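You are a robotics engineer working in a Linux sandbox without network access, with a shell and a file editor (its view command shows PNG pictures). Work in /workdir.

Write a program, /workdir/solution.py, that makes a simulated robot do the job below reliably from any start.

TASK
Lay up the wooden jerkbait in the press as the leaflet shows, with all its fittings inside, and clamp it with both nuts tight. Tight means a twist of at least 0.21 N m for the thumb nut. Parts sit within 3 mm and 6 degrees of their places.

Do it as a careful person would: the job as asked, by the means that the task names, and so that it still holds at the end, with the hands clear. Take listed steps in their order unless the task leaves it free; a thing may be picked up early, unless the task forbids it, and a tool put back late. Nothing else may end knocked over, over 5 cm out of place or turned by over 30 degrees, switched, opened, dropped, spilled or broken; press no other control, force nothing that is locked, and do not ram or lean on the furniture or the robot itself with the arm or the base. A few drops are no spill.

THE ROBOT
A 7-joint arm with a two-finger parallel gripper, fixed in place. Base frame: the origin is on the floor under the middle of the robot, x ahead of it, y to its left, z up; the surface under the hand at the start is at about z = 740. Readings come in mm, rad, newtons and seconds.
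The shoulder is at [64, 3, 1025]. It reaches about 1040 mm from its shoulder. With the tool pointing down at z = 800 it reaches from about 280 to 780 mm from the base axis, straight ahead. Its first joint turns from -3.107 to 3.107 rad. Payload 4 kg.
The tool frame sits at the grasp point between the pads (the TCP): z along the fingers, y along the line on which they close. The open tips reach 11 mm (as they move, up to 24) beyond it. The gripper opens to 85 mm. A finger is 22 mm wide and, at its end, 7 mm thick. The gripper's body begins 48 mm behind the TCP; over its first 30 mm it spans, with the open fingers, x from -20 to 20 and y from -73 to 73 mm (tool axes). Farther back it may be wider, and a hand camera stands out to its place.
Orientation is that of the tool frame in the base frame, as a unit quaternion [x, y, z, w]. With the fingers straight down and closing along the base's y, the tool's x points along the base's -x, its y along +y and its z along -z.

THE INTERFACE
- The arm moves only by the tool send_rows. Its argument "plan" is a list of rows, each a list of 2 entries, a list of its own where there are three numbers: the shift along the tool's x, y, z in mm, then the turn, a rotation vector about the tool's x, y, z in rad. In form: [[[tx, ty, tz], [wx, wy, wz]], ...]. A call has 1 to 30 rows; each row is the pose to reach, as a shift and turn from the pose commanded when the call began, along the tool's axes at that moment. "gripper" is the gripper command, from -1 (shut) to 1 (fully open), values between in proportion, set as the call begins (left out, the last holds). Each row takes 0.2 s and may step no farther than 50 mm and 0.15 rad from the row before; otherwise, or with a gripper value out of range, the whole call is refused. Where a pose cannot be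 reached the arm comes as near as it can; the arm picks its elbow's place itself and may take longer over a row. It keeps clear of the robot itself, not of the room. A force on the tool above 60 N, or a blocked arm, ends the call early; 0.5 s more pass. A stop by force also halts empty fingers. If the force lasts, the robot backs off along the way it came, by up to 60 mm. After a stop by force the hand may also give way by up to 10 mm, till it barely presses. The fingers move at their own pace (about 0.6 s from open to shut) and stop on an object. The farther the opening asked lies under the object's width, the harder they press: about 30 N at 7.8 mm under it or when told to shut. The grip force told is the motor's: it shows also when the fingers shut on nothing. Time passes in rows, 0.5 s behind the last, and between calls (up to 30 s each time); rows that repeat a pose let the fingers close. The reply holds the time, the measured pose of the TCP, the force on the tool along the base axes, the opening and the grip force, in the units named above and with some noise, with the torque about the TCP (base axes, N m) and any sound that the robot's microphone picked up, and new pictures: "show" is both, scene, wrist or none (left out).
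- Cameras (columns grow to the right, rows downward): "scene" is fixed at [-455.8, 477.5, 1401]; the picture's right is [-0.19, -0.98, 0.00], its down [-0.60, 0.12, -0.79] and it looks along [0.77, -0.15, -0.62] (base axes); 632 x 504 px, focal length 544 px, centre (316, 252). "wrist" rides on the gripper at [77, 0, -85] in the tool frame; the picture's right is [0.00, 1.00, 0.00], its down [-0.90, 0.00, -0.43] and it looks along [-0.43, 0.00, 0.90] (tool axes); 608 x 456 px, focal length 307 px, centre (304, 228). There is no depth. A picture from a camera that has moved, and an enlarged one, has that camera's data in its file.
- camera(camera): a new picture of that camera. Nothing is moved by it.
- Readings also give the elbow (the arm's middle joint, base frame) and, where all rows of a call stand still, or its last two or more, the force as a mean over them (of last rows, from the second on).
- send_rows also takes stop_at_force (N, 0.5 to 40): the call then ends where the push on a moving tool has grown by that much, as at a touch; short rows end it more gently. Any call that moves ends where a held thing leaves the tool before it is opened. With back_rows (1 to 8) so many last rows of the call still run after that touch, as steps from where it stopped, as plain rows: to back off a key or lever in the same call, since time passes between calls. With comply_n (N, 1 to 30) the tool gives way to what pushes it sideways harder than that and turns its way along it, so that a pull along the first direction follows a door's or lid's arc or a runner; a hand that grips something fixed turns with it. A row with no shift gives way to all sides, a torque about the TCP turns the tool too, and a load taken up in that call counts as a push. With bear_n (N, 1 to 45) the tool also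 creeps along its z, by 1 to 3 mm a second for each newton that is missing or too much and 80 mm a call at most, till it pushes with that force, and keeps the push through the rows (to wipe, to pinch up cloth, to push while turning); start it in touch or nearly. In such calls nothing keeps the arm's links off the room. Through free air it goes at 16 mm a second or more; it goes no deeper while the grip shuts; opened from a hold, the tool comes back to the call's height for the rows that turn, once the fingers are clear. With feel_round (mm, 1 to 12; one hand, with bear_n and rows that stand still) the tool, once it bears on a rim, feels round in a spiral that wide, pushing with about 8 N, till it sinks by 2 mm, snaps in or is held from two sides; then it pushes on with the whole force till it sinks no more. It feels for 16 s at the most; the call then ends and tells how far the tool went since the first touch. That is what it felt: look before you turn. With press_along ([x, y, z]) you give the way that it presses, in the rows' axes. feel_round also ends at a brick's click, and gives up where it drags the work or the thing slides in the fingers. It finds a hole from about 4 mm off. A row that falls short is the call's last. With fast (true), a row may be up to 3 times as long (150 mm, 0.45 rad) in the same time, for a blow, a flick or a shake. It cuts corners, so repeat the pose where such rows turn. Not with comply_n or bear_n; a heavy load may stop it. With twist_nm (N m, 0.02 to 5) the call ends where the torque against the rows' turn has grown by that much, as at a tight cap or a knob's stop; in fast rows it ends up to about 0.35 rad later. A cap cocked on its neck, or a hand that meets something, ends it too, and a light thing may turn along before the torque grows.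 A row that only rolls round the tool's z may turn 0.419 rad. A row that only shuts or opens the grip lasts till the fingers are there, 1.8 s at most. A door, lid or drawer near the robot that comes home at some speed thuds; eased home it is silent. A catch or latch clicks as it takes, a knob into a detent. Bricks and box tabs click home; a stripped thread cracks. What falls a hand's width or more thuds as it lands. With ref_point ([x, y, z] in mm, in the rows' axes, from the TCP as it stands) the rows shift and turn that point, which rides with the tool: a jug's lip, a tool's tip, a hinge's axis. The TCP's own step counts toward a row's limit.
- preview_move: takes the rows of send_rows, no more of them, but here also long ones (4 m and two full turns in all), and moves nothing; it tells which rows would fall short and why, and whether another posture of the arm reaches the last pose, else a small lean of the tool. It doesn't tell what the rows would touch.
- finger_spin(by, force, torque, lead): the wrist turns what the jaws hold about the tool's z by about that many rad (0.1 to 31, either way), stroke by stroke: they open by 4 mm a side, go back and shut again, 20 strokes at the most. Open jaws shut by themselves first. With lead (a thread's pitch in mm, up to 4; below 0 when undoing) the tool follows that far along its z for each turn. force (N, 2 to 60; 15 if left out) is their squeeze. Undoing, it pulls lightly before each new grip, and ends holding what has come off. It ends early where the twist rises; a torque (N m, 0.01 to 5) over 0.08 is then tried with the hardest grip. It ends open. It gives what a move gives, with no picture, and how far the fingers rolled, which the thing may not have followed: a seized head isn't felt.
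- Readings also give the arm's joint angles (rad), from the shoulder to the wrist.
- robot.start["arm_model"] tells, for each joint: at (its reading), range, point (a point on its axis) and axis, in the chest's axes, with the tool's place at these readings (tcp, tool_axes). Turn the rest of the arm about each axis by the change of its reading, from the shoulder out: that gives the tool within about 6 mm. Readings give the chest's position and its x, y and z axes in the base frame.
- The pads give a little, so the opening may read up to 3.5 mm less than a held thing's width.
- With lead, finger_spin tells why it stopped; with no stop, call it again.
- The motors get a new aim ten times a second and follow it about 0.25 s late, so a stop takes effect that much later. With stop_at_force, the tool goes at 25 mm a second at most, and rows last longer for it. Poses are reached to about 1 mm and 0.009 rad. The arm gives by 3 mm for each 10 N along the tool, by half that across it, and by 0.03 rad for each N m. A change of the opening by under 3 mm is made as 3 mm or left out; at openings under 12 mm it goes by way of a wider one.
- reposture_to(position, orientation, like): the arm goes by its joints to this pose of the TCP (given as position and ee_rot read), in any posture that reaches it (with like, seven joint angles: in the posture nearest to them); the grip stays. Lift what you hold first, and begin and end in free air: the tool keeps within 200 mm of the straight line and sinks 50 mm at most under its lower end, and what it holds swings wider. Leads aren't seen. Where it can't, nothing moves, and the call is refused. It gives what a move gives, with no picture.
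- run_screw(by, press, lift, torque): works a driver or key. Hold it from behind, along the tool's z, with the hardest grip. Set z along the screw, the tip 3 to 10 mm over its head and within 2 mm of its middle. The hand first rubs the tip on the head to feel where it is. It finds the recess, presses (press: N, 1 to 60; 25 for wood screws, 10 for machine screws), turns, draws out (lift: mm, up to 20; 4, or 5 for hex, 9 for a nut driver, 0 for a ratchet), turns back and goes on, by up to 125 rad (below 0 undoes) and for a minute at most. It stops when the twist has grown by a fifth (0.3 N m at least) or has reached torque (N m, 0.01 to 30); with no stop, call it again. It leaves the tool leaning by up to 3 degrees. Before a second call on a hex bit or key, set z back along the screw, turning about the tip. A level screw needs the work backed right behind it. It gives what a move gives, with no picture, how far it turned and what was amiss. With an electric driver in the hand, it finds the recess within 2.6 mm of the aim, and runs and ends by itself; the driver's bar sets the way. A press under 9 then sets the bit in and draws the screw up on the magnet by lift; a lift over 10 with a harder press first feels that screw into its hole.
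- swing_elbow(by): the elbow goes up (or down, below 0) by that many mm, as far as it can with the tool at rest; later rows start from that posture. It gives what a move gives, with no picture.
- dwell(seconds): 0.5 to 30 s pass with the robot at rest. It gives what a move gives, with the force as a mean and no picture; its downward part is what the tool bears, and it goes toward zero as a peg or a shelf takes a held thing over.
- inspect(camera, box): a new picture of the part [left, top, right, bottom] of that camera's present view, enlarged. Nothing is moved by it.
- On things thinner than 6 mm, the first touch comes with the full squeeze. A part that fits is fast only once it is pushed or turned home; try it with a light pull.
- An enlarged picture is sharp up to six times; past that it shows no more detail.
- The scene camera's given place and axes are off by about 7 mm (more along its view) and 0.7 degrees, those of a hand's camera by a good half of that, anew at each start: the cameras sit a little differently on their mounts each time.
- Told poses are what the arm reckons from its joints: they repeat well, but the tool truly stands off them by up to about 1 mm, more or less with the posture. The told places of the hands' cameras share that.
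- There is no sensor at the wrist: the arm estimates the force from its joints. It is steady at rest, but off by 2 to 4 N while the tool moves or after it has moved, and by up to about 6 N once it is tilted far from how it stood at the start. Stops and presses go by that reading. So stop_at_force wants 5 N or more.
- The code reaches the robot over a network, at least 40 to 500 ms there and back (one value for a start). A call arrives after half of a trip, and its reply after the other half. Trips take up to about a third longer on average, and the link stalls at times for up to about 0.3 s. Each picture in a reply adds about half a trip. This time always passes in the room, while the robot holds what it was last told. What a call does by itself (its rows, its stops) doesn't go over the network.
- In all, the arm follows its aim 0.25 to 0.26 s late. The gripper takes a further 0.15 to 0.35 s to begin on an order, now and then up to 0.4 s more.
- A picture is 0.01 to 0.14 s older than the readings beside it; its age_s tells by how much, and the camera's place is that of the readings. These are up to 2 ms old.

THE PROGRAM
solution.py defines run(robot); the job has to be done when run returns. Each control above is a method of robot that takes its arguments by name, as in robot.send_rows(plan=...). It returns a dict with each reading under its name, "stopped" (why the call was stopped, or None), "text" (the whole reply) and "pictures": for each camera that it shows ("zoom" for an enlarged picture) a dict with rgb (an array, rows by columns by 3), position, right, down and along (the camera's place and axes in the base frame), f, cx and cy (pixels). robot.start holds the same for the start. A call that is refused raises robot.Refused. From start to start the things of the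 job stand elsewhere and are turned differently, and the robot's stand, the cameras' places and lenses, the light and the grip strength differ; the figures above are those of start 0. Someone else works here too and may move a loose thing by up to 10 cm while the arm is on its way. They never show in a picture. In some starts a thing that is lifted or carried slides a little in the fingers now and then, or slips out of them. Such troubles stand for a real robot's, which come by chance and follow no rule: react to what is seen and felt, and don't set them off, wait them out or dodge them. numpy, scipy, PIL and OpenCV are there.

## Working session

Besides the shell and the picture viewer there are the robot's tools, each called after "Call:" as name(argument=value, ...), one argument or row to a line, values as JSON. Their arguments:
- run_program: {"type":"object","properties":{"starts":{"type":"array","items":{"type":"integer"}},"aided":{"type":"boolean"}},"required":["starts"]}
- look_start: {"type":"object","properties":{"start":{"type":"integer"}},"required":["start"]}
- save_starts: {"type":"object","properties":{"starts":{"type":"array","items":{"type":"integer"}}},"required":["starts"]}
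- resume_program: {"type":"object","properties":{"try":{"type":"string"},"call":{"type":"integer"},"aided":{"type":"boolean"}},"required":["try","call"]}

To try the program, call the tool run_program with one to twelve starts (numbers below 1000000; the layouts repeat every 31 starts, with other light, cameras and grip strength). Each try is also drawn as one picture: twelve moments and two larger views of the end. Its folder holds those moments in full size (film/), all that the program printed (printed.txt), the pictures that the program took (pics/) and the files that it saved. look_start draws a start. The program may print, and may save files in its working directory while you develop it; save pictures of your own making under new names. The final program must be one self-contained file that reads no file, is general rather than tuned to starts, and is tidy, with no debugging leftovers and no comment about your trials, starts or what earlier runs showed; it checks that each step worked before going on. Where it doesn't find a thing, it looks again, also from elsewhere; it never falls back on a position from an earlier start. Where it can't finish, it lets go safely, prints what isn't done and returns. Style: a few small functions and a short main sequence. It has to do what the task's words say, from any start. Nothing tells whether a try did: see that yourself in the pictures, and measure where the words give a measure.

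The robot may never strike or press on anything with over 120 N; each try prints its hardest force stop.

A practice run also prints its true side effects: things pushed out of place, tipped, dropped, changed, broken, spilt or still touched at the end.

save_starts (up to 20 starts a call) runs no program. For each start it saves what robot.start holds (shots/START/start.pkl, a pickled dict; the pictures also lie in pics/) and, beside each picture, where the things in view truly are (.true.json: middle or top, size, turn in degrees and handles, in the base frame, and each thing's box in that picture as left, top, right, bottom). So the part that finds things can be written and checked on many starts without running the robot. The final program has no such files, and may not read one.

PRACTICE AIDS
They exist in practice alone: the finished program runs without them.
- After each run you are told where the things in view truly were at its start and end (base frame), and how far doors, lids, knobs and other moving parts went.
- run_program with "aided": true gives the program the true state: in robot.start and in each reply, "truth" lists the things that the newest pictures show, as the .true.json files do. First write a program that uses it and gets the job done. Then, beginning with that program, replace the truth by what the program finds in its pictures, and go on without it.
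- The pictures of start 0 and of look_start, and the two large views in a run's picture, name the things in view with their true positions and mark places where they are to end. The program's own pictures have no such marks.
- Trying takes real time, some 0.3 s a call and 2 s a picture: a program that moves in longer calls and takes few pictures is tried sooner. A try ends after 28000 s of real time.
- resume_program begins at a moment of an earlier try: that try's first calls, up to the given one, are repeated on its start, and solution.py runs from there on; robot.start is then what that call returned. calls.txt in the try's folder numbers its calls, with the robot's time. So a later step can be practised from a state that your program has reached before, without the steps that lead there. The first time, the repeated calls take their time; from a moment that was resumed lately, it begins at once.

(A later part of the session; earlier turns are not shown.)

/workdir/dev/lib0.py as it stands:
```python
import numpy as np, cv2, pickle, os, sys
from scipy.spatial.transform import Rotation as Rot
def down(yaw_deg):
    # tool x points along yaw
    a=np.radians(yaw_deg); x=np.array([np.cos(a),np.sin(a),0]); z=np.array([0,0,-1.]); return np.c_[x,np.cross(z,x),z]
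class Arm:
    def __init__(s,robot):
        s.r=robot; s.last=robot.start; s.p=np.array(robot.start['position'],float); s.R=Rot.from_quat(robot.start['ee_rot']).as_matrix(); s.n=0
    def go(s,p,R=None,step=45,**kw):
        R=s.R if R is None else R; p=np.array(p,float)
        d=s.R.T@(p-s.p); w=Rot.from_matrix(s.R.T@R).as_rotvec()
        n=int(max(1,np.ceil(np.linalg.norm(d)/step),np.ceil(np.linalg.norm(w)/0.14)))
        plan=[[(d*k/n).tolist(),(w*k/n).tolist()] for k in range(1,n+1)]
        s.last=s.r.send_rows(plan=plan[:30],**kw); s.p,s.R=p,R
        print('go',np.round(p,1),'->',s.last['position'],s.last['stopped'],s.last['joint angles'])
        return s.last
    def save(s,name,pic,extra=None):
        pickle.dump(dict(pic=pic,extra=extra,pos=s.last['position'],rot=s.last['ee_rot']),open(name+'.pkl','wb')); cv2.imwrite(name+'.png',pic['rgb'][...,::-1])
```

View /workdir/runs/004_start5/leaf_w.png

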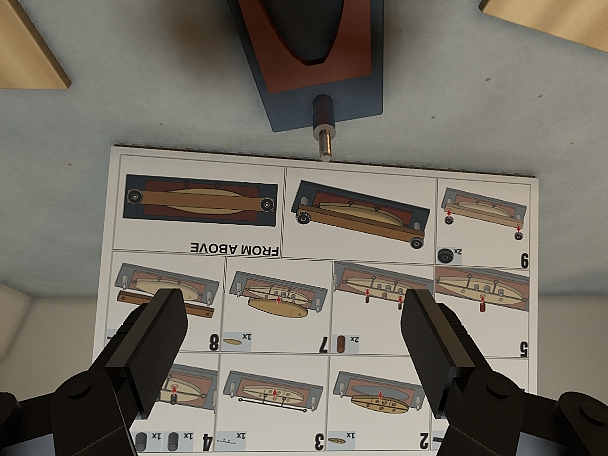

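View /workdir/runs/004_start5/leaf_z0.png

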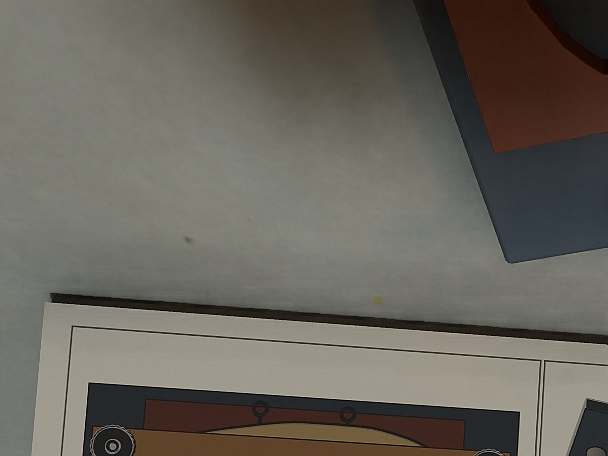

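View /workdir/runs/004_start5/film.png

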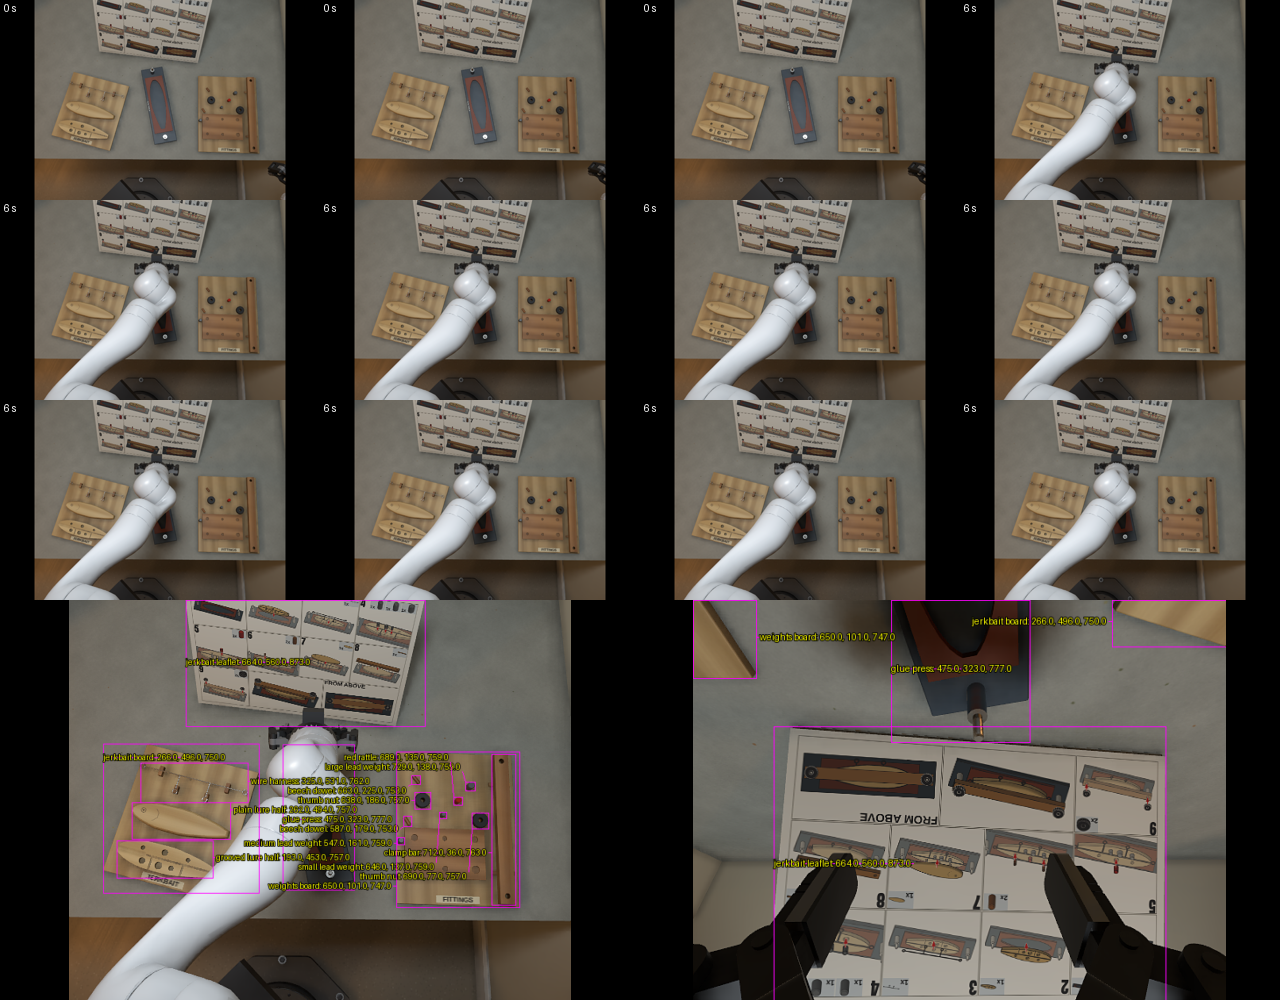

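```bash
cd /workdir && cat >> dev/lib0.py <<'E'
def proj(pic,P):
    d=np.asarray(P,float)-pic['position']; z=d@pic['along']
    return np.stack([pic['cx']+pic['f']*(d@pic['right'])/z,pic['cy']+pic['f']*(d@pic['down'])/z],-1)
def rays(pic,uv):
    uv=np.asarray(uv,float)
    return ((uv[...,0:1]-pic['cx'])*pic['right']+(uv[...,1:2]-pic['cy'])*pic['down'])/pic['f']+pic['along']
def onplane(pic,uv,z):
    r=rays(pic,uv); return pic['position']+r*((z-pic['position'][2])/r[...,2:3])
CAM=np.array([77,0,-85.])
def cam_pose(campos,R):
    return np.array(campos,float)-R@CAM
E
cat > solution.py <<'E'
import sys; sys.path.insert(0,'/workdir/dev')
from lib0 import *
def zoom(a,name,P,w):
    u,v=proj(a.last['pictures']['wrist'],P); 
    b=[int(u-w/2),int(v-w*3/8),int(u+w/2),int(v+w*3/8)]
    b=[max(0,b[0]),max(0,b[1]),min(608,b[2]),min(456,b[3])]
    r=a.r.inspect(camera='wrist',box=b); a.save(name,r['pictures']['zoom'])
def run(robot):
    a=Arm(robot)
    a.go([450,280,1020],down(180+44))
    R=down(180+39)@Rot.from_rotvec([0,-0.85,0]).as_matrix()
    r=a.go([540,440,1010],R,show='wrist')
    a.save('leaf_w',r['pictures']['wrist'])
    pic=r['pictures']['wrist']
    yaw=np.radians(-51); ex=np.array([np.cos(yaw),np.sin(yaw),0]); ey=np.array([-ex[1],ex[0],0]); c=np.array([664,560,0.])
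    for i,h in enumerate([0.74,0.47,0.2]):
        for j,x in enumerate([-150,-50,50,150]):
            P=c+ex*x+ey*(-96+h*130)+[0,0,740+265*h]
            zoom(a,f'leaf_{i}{j}',P,135)
    a.go([450,280,1020],down(180+44))
    def look(name,P,yaw,h,ws):
        R=down(yaw)@Rot.from_rotvec([0,0.44,0]).as_matrix()
        r=a.go(cam_pose(np.array(P)+[0,0,h],R),R,show='wrist'); a.save(name,r['pictures']['wrist'])
        for k,(d,w) in enumerate(ws): zoom(a,f'{name}_{k}',np.array(P)+d,w)
    def along(y,t): return np.array([np.cos(np.radians(y)),np.sin(np.radians(y)),0])*t
    look('press',[475,323,760],146,260,[(0,420),(along(-124,110),140),(along(-124,-110),140)])
    look('groove',[193,453,766],211,220,[(0,320),(along(-59,50),160),(along(-59,-50),160)])
    look('plain',[262,494,766],211,220,[(0,320)])
    look('wire',[325,531,762],211,220,[(0,350),(along(-59,60),180),(along(-59,-60),180)])
    a.go([450,280,1020],down(180+44))
    look('fit',[620,140,760],200,260,[(0,400),(np.array([30,50,0]),140),(np.array([80,-30,0]),140),(np.array([-50,-30,0]),200)])
E
```

```text
(no output)
```

Call:
run_program(
  starts=[5],
)

```text
start 5: the program ran to its end; ended at 24 s after 35 calls; force stops 0; side effects: none; picture: runs/005_start5/film.png
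truly, at the start (base frame, mm): glue press middle [475.0, 323.0, 777.0], turned -124.0 degrees; grooved lure half middle [193.0, 453.0, 757.0], turned -59.0 degrees; wire harness middle [325.0, 531.0, 762.0], turned -59.0 degrees; large lead weight middle [729.0, 138.0, 759.0], turned -85.0 degrees; medium lead weight middle [547.0, 161.0, 759.0], turned -112.0 degrees; small lead weight middle [646.0, 137.0, 759.0], turned -155.0 degrees; red rattle middle [689.0, 135.0, 759.0], turned 93.0 degrees; beech dowel middle [663.0, 225.0, 753.0], turned -8.0 degrees; beech dowel middle [587.0, 179.0, 753.0], turned 166.0 degrees; plain lure half middle [262.0, 494.0, 757.0], turned -59.0 degrees; clamp bar middle [712.0, 36.0, 763.0], turned 44.0 degrees; thumb nut middle [638.0, 186.0, 757.0], turned -46.0 degrees; thumb nut middle [690.0, 77.0, 757.0], turned -34.0 degrees; weights board middle [650.0, 101.0, 747.0], turned -46.0 degrees
truly, at the end (base frame, mm): glue press middle [475.0, 323.0, 777.0], turned -124.0 degrees; grooved lure half middle [193.0, 453.0, 757.0], turned -59.0 degrees; wire harness middle [325.0, 531.0, 762.0], turned -59.0 degrees; large lead weight middle [729.0, 138.0, 759.0], turned -85.0 degrees; medium lead weight middle [547.0, 161.0, 759.0], turned -112.0 degrees; small lead weight middle [646.0, 137.0, 759.0], turned -155.0 degrees; red rattle middle [689.0, 135.0, 759.0], turned 93.0 degrees; beech dowel middle [663.0, 225.0, 753.0], turned -8.0 degrees; beech dowel middle [587.0, 179.0, 753.0], turned 166.0 degrees; plain lure half middle [262.0, 494.0, 757.0], turned -59.0 degrees; clamp bar middle [712.0, 36.0, 763.0], turned 44.0 degrees; thumb nut middle [638.0, 186.0, 757.0], turned -46.0 degrees; thumb nut middle [690.0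, 77.0, 757.0], turned -34.0 degrees; weights board middle [650.0, 101.0, 747.0], turned -46.0 degrees; jerkbait leaflet middle [664.0, 560.0, 873.0], turned -51.0 degrees
go [ 450.  280. 1020.] -> [450.2, 279.9, 1018.9] None [0.873, 0.442, 0.396, 1.401, -0.173, 1.333, -2.845]
go [ 540.  440. 1010.] -> [541.4, 439.4, 1010.1] None [0.981, 0.428, 0.29, 1.822, -0.702, 0.077, -2.553]
go [ 450.  280. 1020.] -> [450.2, 279.6, 1020.6] None [1.063, 0.478, 0.707, 1.414, -0.307, 1.358, -2.726]
go [502.7 304.3 910.3] -> [485.0, 294.4, 946.9] None [1.037, 1.15, 1.614, 1.21, -1.234, 2.053, -3.061]
go [221.7 470.2 876.3] -> [168.8, 323.1, 864.3] None [2.054, 1.105, 1.552, 1.852, -0.845, 1.59, -2.421]
go [290.7 511.2 876.3] -> [210.8, 390.2, 875.6] None [1.895, 1.134, 1.482, 1.552, -0.869, 1.698, -2.534]
go [353.7 548.2 872.3] -> [250.2, 449.9, 880.1] None [1.735, 1.183, 1.431, 1.239, -0.922, 1.808, -2.656]
go [ 450.  280. 1020.] -> [431.3, 244.8, 1046.7] None [1.576, 0.653, 1.674, 1.646, -0.723, 1.428, -1.787]
go [651.4 151.4 910.3] -> [645.9, 227.2, 984.6] None [0.557, 1.143, 1.105, 0.241, -0.817, 2.039, -2.534]
```

```bash
cd /workdir/runs/005_start5 && python3 -c "
import cv2,numpy as np
for i in range(3):
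    ims=[cv2.resize(cv2.imread(f'leaf_{i}{j}.png')[::-1,::-1],(608,456)) for j in range(4)]
    cv2.imwrite(f'/workdir/dev/leaf{i}.png',np.vstack([np.hstack(ims[:2]),np.hstack(ims[2:])]))
"
```

```text
(no output)
```

View /workdir/dev/leaf0.png

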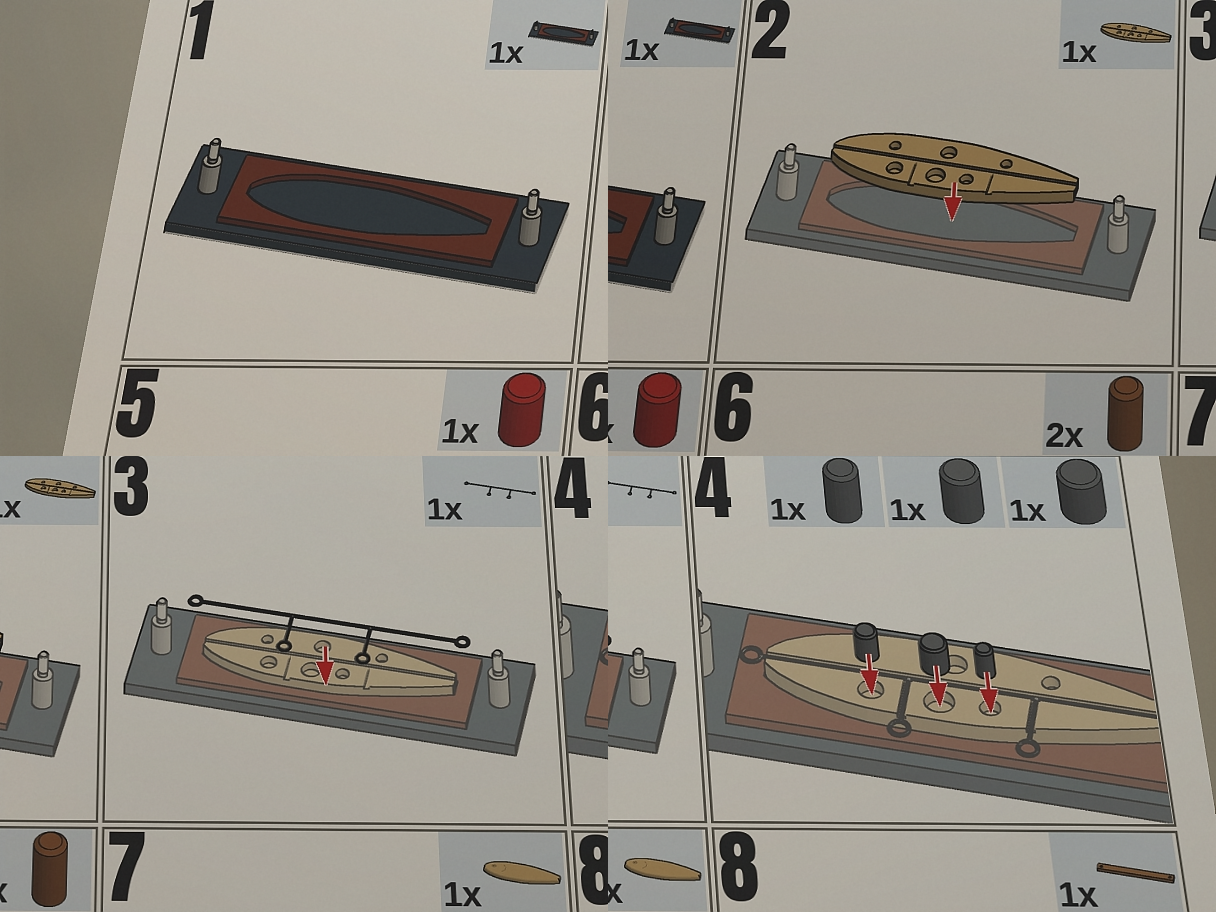

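View /workdir/dev/leaf1.png

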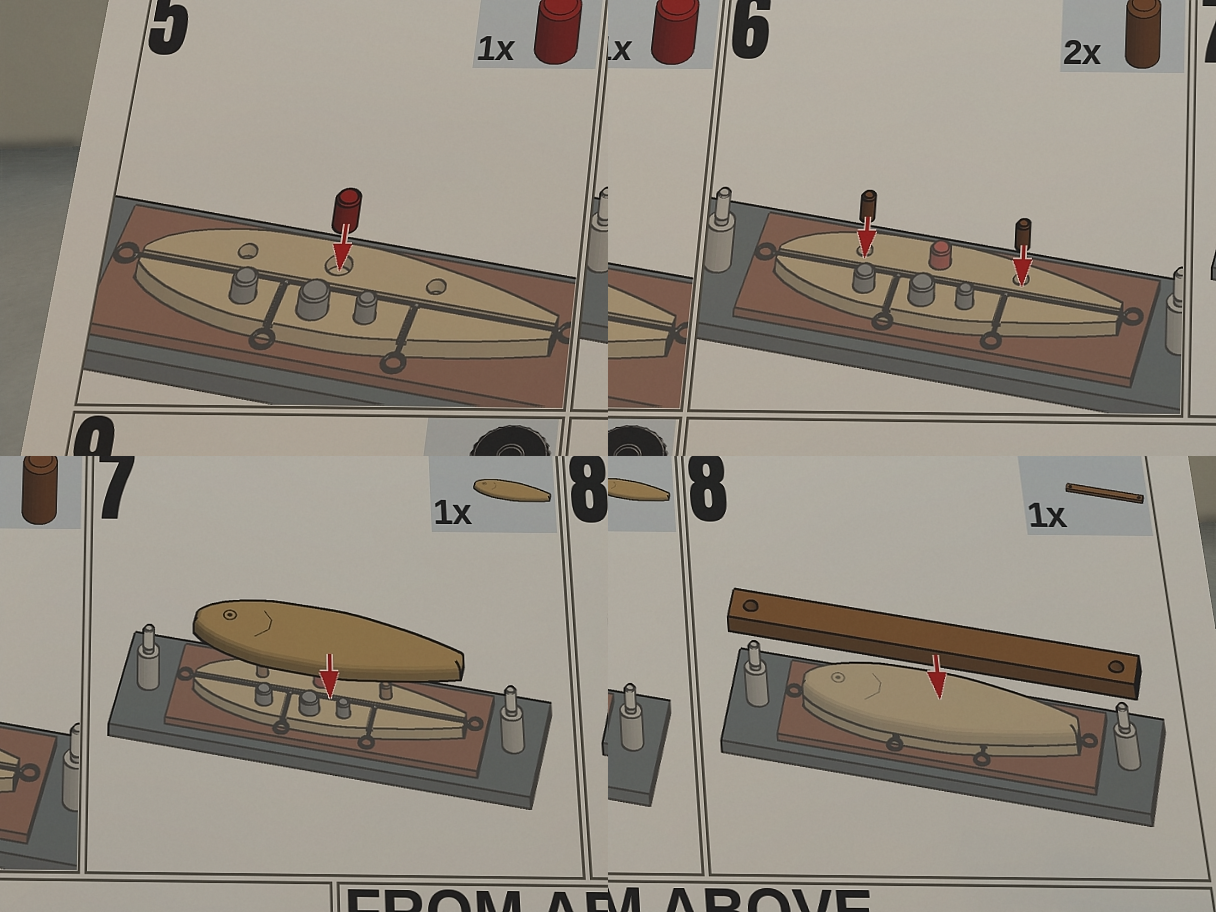

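View /workdir/dev/leaf2.png

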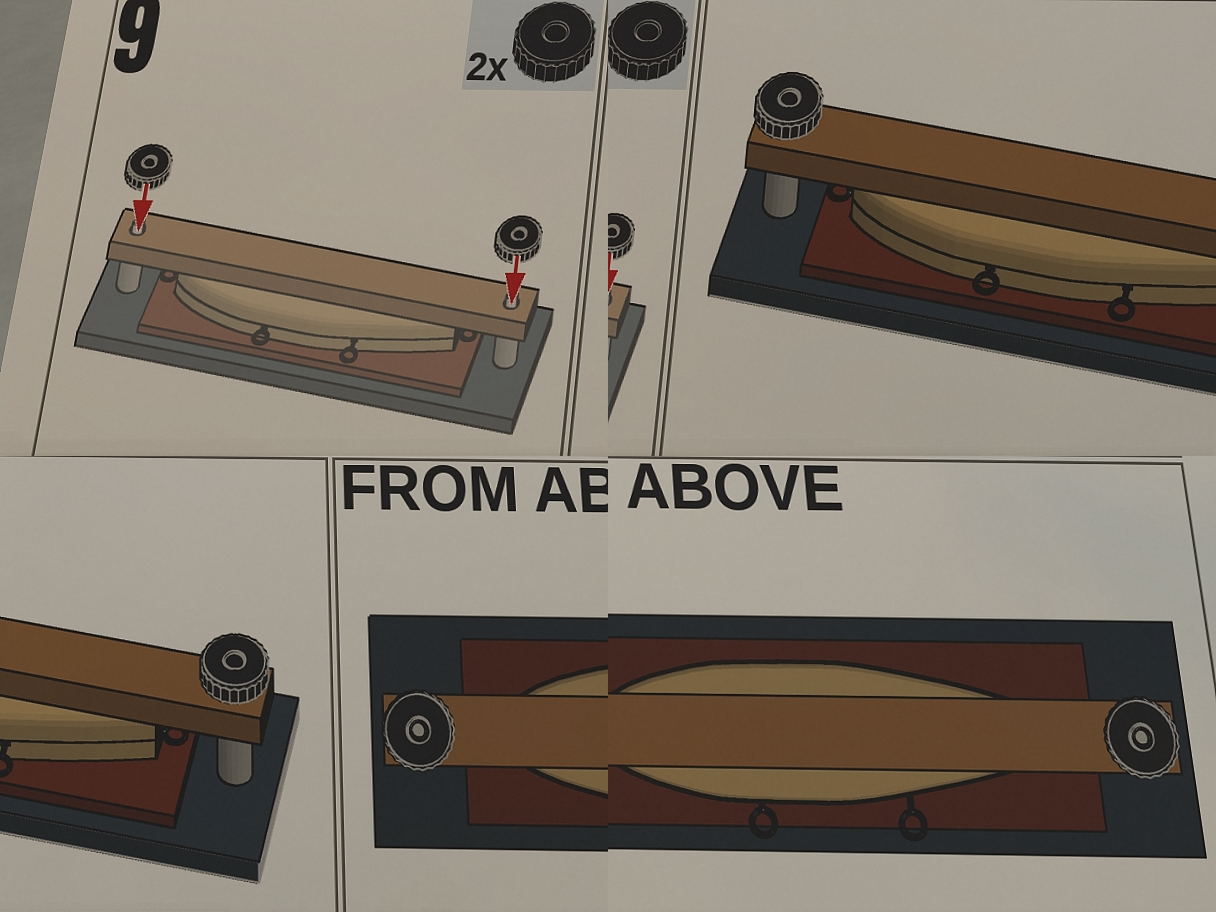

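```bash
cd /workdir
cat >> dev/lib0.py <<'E'
def wrap(a): return (a+np.pi)%(2*np.pi)-np.pi
def rz(a): return Rot.from_rotvec([0,0,a]).as_matrix()
def azim(p): return np.arctan2(p[1],p[0]-60)
def heading(R):
    # twist about vertical
    q=Rot.from_matrix(R@np.diag([1,-1,-1.])).as_quat(); return 2*np.arctan2(q[2],q[3])
class Arm2(Arm):
    def upd(s,r):
        s.last=r; s.p=np.array(r['position'],float); s.R=Rot.from_quat(r['ee_rot']).as_matrix(); return r
    def go(s,p,R=None,step=45,quiet=False,**kw):
        R=s.R if R is None else R; p=np.array(p,float)
        h0=heading(s.R); h1=heading(R)
        rel0=wrap(h0-azim(s.p)); q7=s.last['joint angles'][6]; rel0=q7+wrap(rel0-q7)
        dh=wrap(h1-azim(p))-rel0+wrap(azim(p)-azim(s.p))
        rest=Rot.from_matrix((rz(dh)@s.R).T@R).as_rotvec()
        n=int(max(1,np.ceil(np.linalg.norm(p-s.p)/step),np.ceil((abs(dh)+np.linalg.norm(rest))/0.14)))
        P=[(s.p+(p-s.p)*k/n, rz(dh*k/n)@s.R@Rot.from_rotvec(rest*k/n).as_matrix()) for k in range(1,n+1)]
        while P:
            part,P=P[:20],P[20:]
            plan=[[(s.R.T@(a-s.p)).tolist(),Rot.from_matrix(s.R.T@b).as_rotvec().tolist()] for a,b in part]
            k=dict(kw); 
            if P: k.pop('show',None)
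            s.upd(s.r.send_rows(plan=plan,**k))
        if not quiet: print('go',np.round(p,1),'err',np.round(s.p-p,1),np.round(Rot.from_matrix(s.R@R.T).as_rotvec()*1000),s.last['stopped'],s.last['joint angles'])
        return s.last
def zoom(a,name,P,w):
    u,v=proj(a.last['pictures']['wrist'],P); 
    b=[int(u-w/2),int(v-w*3/8),int(u+w/2),int(v+w*3/8)]
    b=[max(0,b[0]),max(0,b[1]),min(608,b[2]),min(456,b[3])]
    r=a.r.inspect(camera='wrist',box=b); a.save(name,r['pictures']['zoom'])
def along(y,t): return np.array([np.cos(np.radians(y)),np.sin(np.radians(y)),0])*t
E
cat > solution.py <<'E'
import sys; sys.path.insert(0,'/workdir/dev')
from lib0 import *
def run(robot):
    a=Arm2(robot)
    R=down(40)
    r=robot.reposture_to(position=[400,280,1020],orientation=Rot.from_matrix(R).as_quat().tolist(),like=[0.69,0.4,0,1.5,0,1.3,0]); print(r['text']); a.upd(r)
    def look(name,P,yaw,h,ws,t=0.44):
        R=down(yaw)@Rot.from_rotvec([0,t,0]).as_matrix()
        r=a.go(cam_pose(np.array(P)+[0,0,h],R),R,show='wrist'); a.save(name,r['pictures']['wrist'])
        for k,(d,w) in enumerate(ws): zoom(a,f'{name}_{k}',np.array(P)+d,w)
    look('press',[475,323,760],146,260,[(0,420),(along(-124,110),140),(along(-124,-110),140)])
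    look('press2',[475,323,760],-34,260,[(0,420)])
    look('groove',[193,453,766],31,220,[(0,320),(along(-59,50),160),(along(-59,-50),160)])
    look('plain',[262,494,766],31,220,[(0,320)])
    look('wire',[325,531,762],31,220,[(0,350),(along(-59,60),180),(along(-59,-60),180)])
    look('fit',[620,140,760],44,260,[(0,400),(np.array([30,50,0]),140),(np.array([80,-30,0]),140),(np.array([-50,-30,0]),200)])
    print(robot.preview_move(plan=[[[0,0,0],[0,0,1]],[[600,0,0],[0,0,1]]]))
    R=down(40); p=np.array([400,280,900.])
    a.go(p,R); a.go(p,R); a.go(p,R);
    for d in [(0.3,0,0),(0.3,0,0),(0,0.5,0),(0,-0.5,0),(0,0,1),(0,0,-1),(0,0,0),(0,0,0),(5,0,0),(0,0,0),(-5,0,0),(0,0,0),(0,0,20),(0,0,0),(0,0,-20),(0,0,0)]:
        p0=a.p; a.upd(robot.send_rows(plan=[[list(d),[0,0,0]]])); print(d,np.round(R.T@(a.p-p0),2),a.last['ee_rot'],a.last['force'],a.last['clock'])
    for g in [1,0.5,0,-0.5,-0.75,-1]:
        a.upd(robot.send_rows(plan=[[[0,0,0],[0,0,0]]],gripper=g,show='wrist')); a.save(f'grip{g}',a.last['pictures']['wrist']); print(g,a.last['grip_width'],a.last['finger_force'],a.last['clock'])
E
```

```text
(no output)
```

Call:
run_program(
  starts=[5],
)

```text
start 5: the program ran to its end; ended at 53 s after 49 calls; force stops 0; side effects: none; picture: runs/006_start5/film.png
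truly, at the start (base frame, mm): glue press middle [475.0, 323.0, 777.0], turned -124.0 degrees; grooved lure half middle [193.0, 453.0, 757.0], turned -59.0 degrees; wire harness middle [325.0, 531.0, 762.0], turned -59.0 degrees; large lead weight middle [729.0, 138.0, 759.0], turned -85.0 degrees; medium lead weight middle [547.0, 161.0, 759.0], turned -112.0 degrees; small lead weight middle [646.0, 137.0, 759.0], turned -155.0 degrees; red rattle middle [689.0, 135.0, 759.0], turned 93.0 degrees; beech dowel middle [663.0, 225.0, 753.0], turned -8.0 degrees; beech dowel middle [587.0, 179.0, 753.0], turned 166.0 degrees; plain lure half middle [262.0, 494.0, 757.0], turned -59.0 degrees; clamp bar middle [712.0, 36.0, 763.0], turned 44.0 degrees; thumb nut middle [638.0, 186.0, 757.0], turned -46.0 degrees; thumb nut middle [690.0, 77.0, 757.0], turned -34.0 degrees; weights board middle [650.0, 101.0, 747.0], turned -46.0 degrees
truly, at the end (base frame, mm): glue press middle [475.0, 323.0, 777.0], turned -124.0 degrees; grooved lure half middle [193.0, 453.0, 757.0], turned -59.0 degrees; wire harness middle [325.0, 531.0, 762.0], turned -59.0 degrees; large lead weight middle [729.0, 138.0, 759.0], turned -85.0 degrees; medium lead weight middle [547.0, 161.0, 759.0], turned -112.0 degrees; small lead weight middle [646.0, 137.0, 759.0], turned -155.0 degrees; red rattle middle [689.0, 135.0, 759.0], turned 93.0 degrees; beech dowel middle [663.0, 225.0, 753.0], turned -8.0 degrees; beech dowel middle [587.0, 179.0, 753.0], turned 166.0 degrees; plain lure half middle [262.0, 494.0, 757.0], turned -59.0 degrees; clamp bar middle [712.0, 36.0, 763.0], turned 44.0 degrees; thumb nut middle [638.0, 186.0, 757.0], turned -46.0 degrees; thumb nut middle [690.0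, 77.0, 757.0], turned -34.0 degrees; jerkbait board middle [266.0, 496.0, 750.0], turned -59.0 degrees; weights board middle [650.0, 101.0, 747.0], turned -46.0 degrees; jerkbait leaflet middle [664.0, 560.0, 873.0], turned -51.0 degrees
r [-0.4  1.4 -0.6] [-4. -3. -0.] None [2.358, 0.67, 1.133, 2.075, -0.569, 0.497, -0.405]
go [233.3 476.8 876.3] err [0.1 0.3 0.6] [ 1.  5. -3.] None [2.094, 0.702, 1.033, 1.93, -0.62, 0.525, -0.255]
go [296.3 513.8 872.3] err [-0.  -0.5 -0.2] [ 3.  4. -1.] None [1.876, 0.759, 0.935, 1.77, -0.635, 0.562, -0.175]
go [595.9 116.8 910.3] err [1.1 2.3 2.4] [-3. -7. -2.] None [0.34, 0.513, 0.403, 1.784, -0.813, 0.698, 1.344]
{'stopped': None, 'text': 'would fall short: row 2 (row 2: joint 4 at its end (1 is at the shoulder); short by 297.0 mm and 0.0 rad; no clear posture reaches the last pose from here)', 'would fall short': 'row 2 (row 2: joint 4 at its end (1 is at the shoulder); short by 297.0 mm and 0.0 rad; no clear posture reaches the last pose from here)', 'pictures': {}}
go [400. 280. 900.] err [-0.1 -1.8  0.7] [-2. -5.  6.] None [1.138, 0.518, 0.66, 1.775, -0.37, 0.972, 0.372]
go [400. 280. 900.] err [-0.1 -0.8  0.4] [ 4.  8. -2.] None [1.124, 0.524, 0.653, 1.768, -0.38, 0.984, 0.377]
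go [400. 280. 900.] err [ 0.4  0.  -0.6] [-3.  1. -2.] None [1.133, 0.527, 0.656, 1.766, -0.375, 0.981, 0.368]
(0.3, 0, 0) [-0.06  0.08  0.  ] [0.94, 0.341, -0.001, 0.001] [-0.6, -1.1, 0.6] 34.6
(0.3, 0, 0) [ 0.   0.  -0.1] [0.94, 0.341, -0.001, 0.001] [-0.5, -0.9, 0.3] 35.4
(0, 0.5, 0) [0.  0.  0.1] [0.94, 0.341, -0.001, 0.001] [-0.2, -0.9, 0.5] 36.2
(0, -0.5, 0) [0. 0. 0.] [0.94, 0.341, -0.001, 0.001] [-0.4, -0.8, 0.6] 36.9
(0, 0, 1) [-0.08 -0.06  1.1 ] [0.94, 0.341, -0.001, 0.001] [-0.8, -0.8, 0.7] 37.7
(0, 0, -1) [-0.08 -0.06 -1.4 ] [0.94, 0.341, -0.001, 0.001] [-0.3, -0.8, 0.7] 38.5
(0, 0, 0) [0.  0.  0.1] [0.94, 0.341, -0.001, 0.001] [-0.2, -1.0, 0.6] 39.2
(0, 0, 0) [0.  0.  0.1] [0.94, 0.341, -0.001, 0.001] [-0.3, -0.9, 0.5] 40.0
(5, 0, 0) [ 5.34 -0.61 -0.1 ] [0.94, 0.341, -0.001, 0.001] [-0.6, -1.2, 0.8] 40.7
(0, 0, 0) [0.  0.  0.1] [0.94, 0.341, -0.001, 0.001] [-0.5, -1.1, 0.9] 41.5
(-5, 0, 0) [-4.43  0.46 -0.1 ] [0.94, 0.341, 0.0, 0.001] [-0.1, -1.1, 0.7] 42.2
(0, 0, 0) [-0.06  0.08  0.1 ] [0.94, 0.341, -0.001, 0.001] [-0.1, -1.0, 0.9] 43.0
(0, 0, 20) [-0.83  0.21 19.9 ] [0.94, 0.341, -0.002, 0.002] [0.7, -1.4, 1.0] 43.8
(0, 0, 0) [ 0.28 -0.02  0.1 ] [0.94, 0.341, -0.001, 0.001] [0.9, -1.0, 1.2] 44.5
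(0, 0, -20) [  0.59   0.23 -20.2 ] [0.94, 0.341, 0.0, 0.001] [1.3, -1.2, -0.8] 45.3
(0, 0, 0) [0.  0.  0.5] [0.94, 0.341, -0.001, 0.001] [1.4, -1.2, -0.8] 46.0
1 85.2 0.0 46.8
0.5 64.0 0.0 48.1
0 42.0 0.2 49.3
-0.5 21.1 0.1 50.5
-0.75 10.0 0.0 51.7
-1 0.0 26.1 52.9
```

```bash
cd /workdir/runs/006_start5 && head -20 printed.txt; cat > /workdir/dev/tile.py <<'E'
import sys,cv2,numpy as np
out=sys.argv[1]; cols=int(sys.argv[2]); fs=sys.argv[3:]
ims=[]
for f in fs:
    im=cv2.imread(f); h,w=im.shape[:2]; s=min(608/w,456/h); im=cv2.resize(im,(int(w*s),int(h*s)),interpolation=cv2.INTER_AREA)
    c=np.zeros((456,608,3),np.uint8); c[:im.shape[0],:im.shape[1]]=im; cv2.putText(c,f.split('/')[-1],(3,14),0,0.5,(0,255,255),1); ims.append(c)
while len(ims)%cols: ims.append(ims[0]*0)
cv2.imwrite(out,np.vstack([np.hstack(ims[i:i+cols]) for i in range(0,len(ims),cols)]))
E
python3 /workdir/dev/tile.py /workdir/dev/t1.png 3 press_0.png press_1.png press_2.png groove_0.png groove_1.png groove_2.png plain_0.png wire_1.png wire_2.png
python3 /workdir/dev/tile.py /workdir/dev/t2.png 3 fit_0.png fit_1.png fit_2.png fit_3.png wire_0.png grip1.png grip0.png grip-0.75.png grip-1.png
```

```text
clock: 8.2
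position: [399.8, 279.5, 1020.2]
ee_rot: [0.94, 0.342, 0.001, -0.002]
force: [0.6, -0.1, 0.5]
moment: [-0.08, 0.13, 0.17]
grip_width: 85.2
finger_force: 0.0
joint angles: [0.62, 0.34, -0.089, 1.529, 0.028, 1.271, -0.012]
elbow: [177.3, 77.0, 1421.9]
chest position: [0.1, -0.2, 1024.9]
chest axes: [[1.0, 0.0, 0.0], [0.0, 1.0, 0.0], [0.0, 0.0, 1.0]]
go [502.7 304.3 910.3] err [-0.   0.1 -0.5] [-5.  4. -0.] None [0.15, 0.894, -0.543, 1.124, 0.016, 1.398, 1.988]
go [447.3 341.7 910.3] err [-0.3 -1.   0. ] [ 4.  0. -1.] None [1.606, 0.846, 1.14, 1.599, -0.398, 0.988, -1.087]
go [164.3 435.8 876.3] err [-0.4  1.4 -0.6] [-4. -3. -0.] None [2.358, 0.67, 1.133, 2.075, -0.569, 0.497, -0.405]
go [233.3 476.8 876.3] err [0.1 0.3 0.6] [ 1.  5. -3.] None [2.094, 0.702, 1.033, 1.93, -0.62, 0.525, -0.255]
go [296.3 513.8 872.3] err [-0.  -0.5 -0.2] [ 3.  4. -1.] None [1.876, 0.759, 0.935, 1.77, -0.635, 0.562, -0.175]
go [595.9 116.8 910.3] err [1.1 2.3 2.4] [-3. -7. -2.] None [0.34, 0.513, 0.403, 1.784, -0.813, 0.698, 1.344]
{'stopped': None, 'text': 'would fall short: row 2 (row 2: joint 4 at its end (1 is at the shoulder); short by 297.0 mm and 0.0 rad; no clear posture reaches the last pose from here)', 'would fall short': 'row 2 (row 2: joint 4 at its end (1 is at the shoulder); short by 297.0 mm and 0.0 rad; no clear posture reaches the last pose from here)', 'pictures': {}}
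go [400. 280. 900.] err [-0.1 -1.8  0.7] [-2. -5.  6.] None [1.138, 0.518, 0.66, 1.775, -0.37, 0.972, 0.372]
go [400. 280. 900.] err [-0.1 -0.8  0.4] [ 4.  8. -2.] None [1.124, 0.524, 0.653, 1.768, -0.38, 0.984, 0.377]
```

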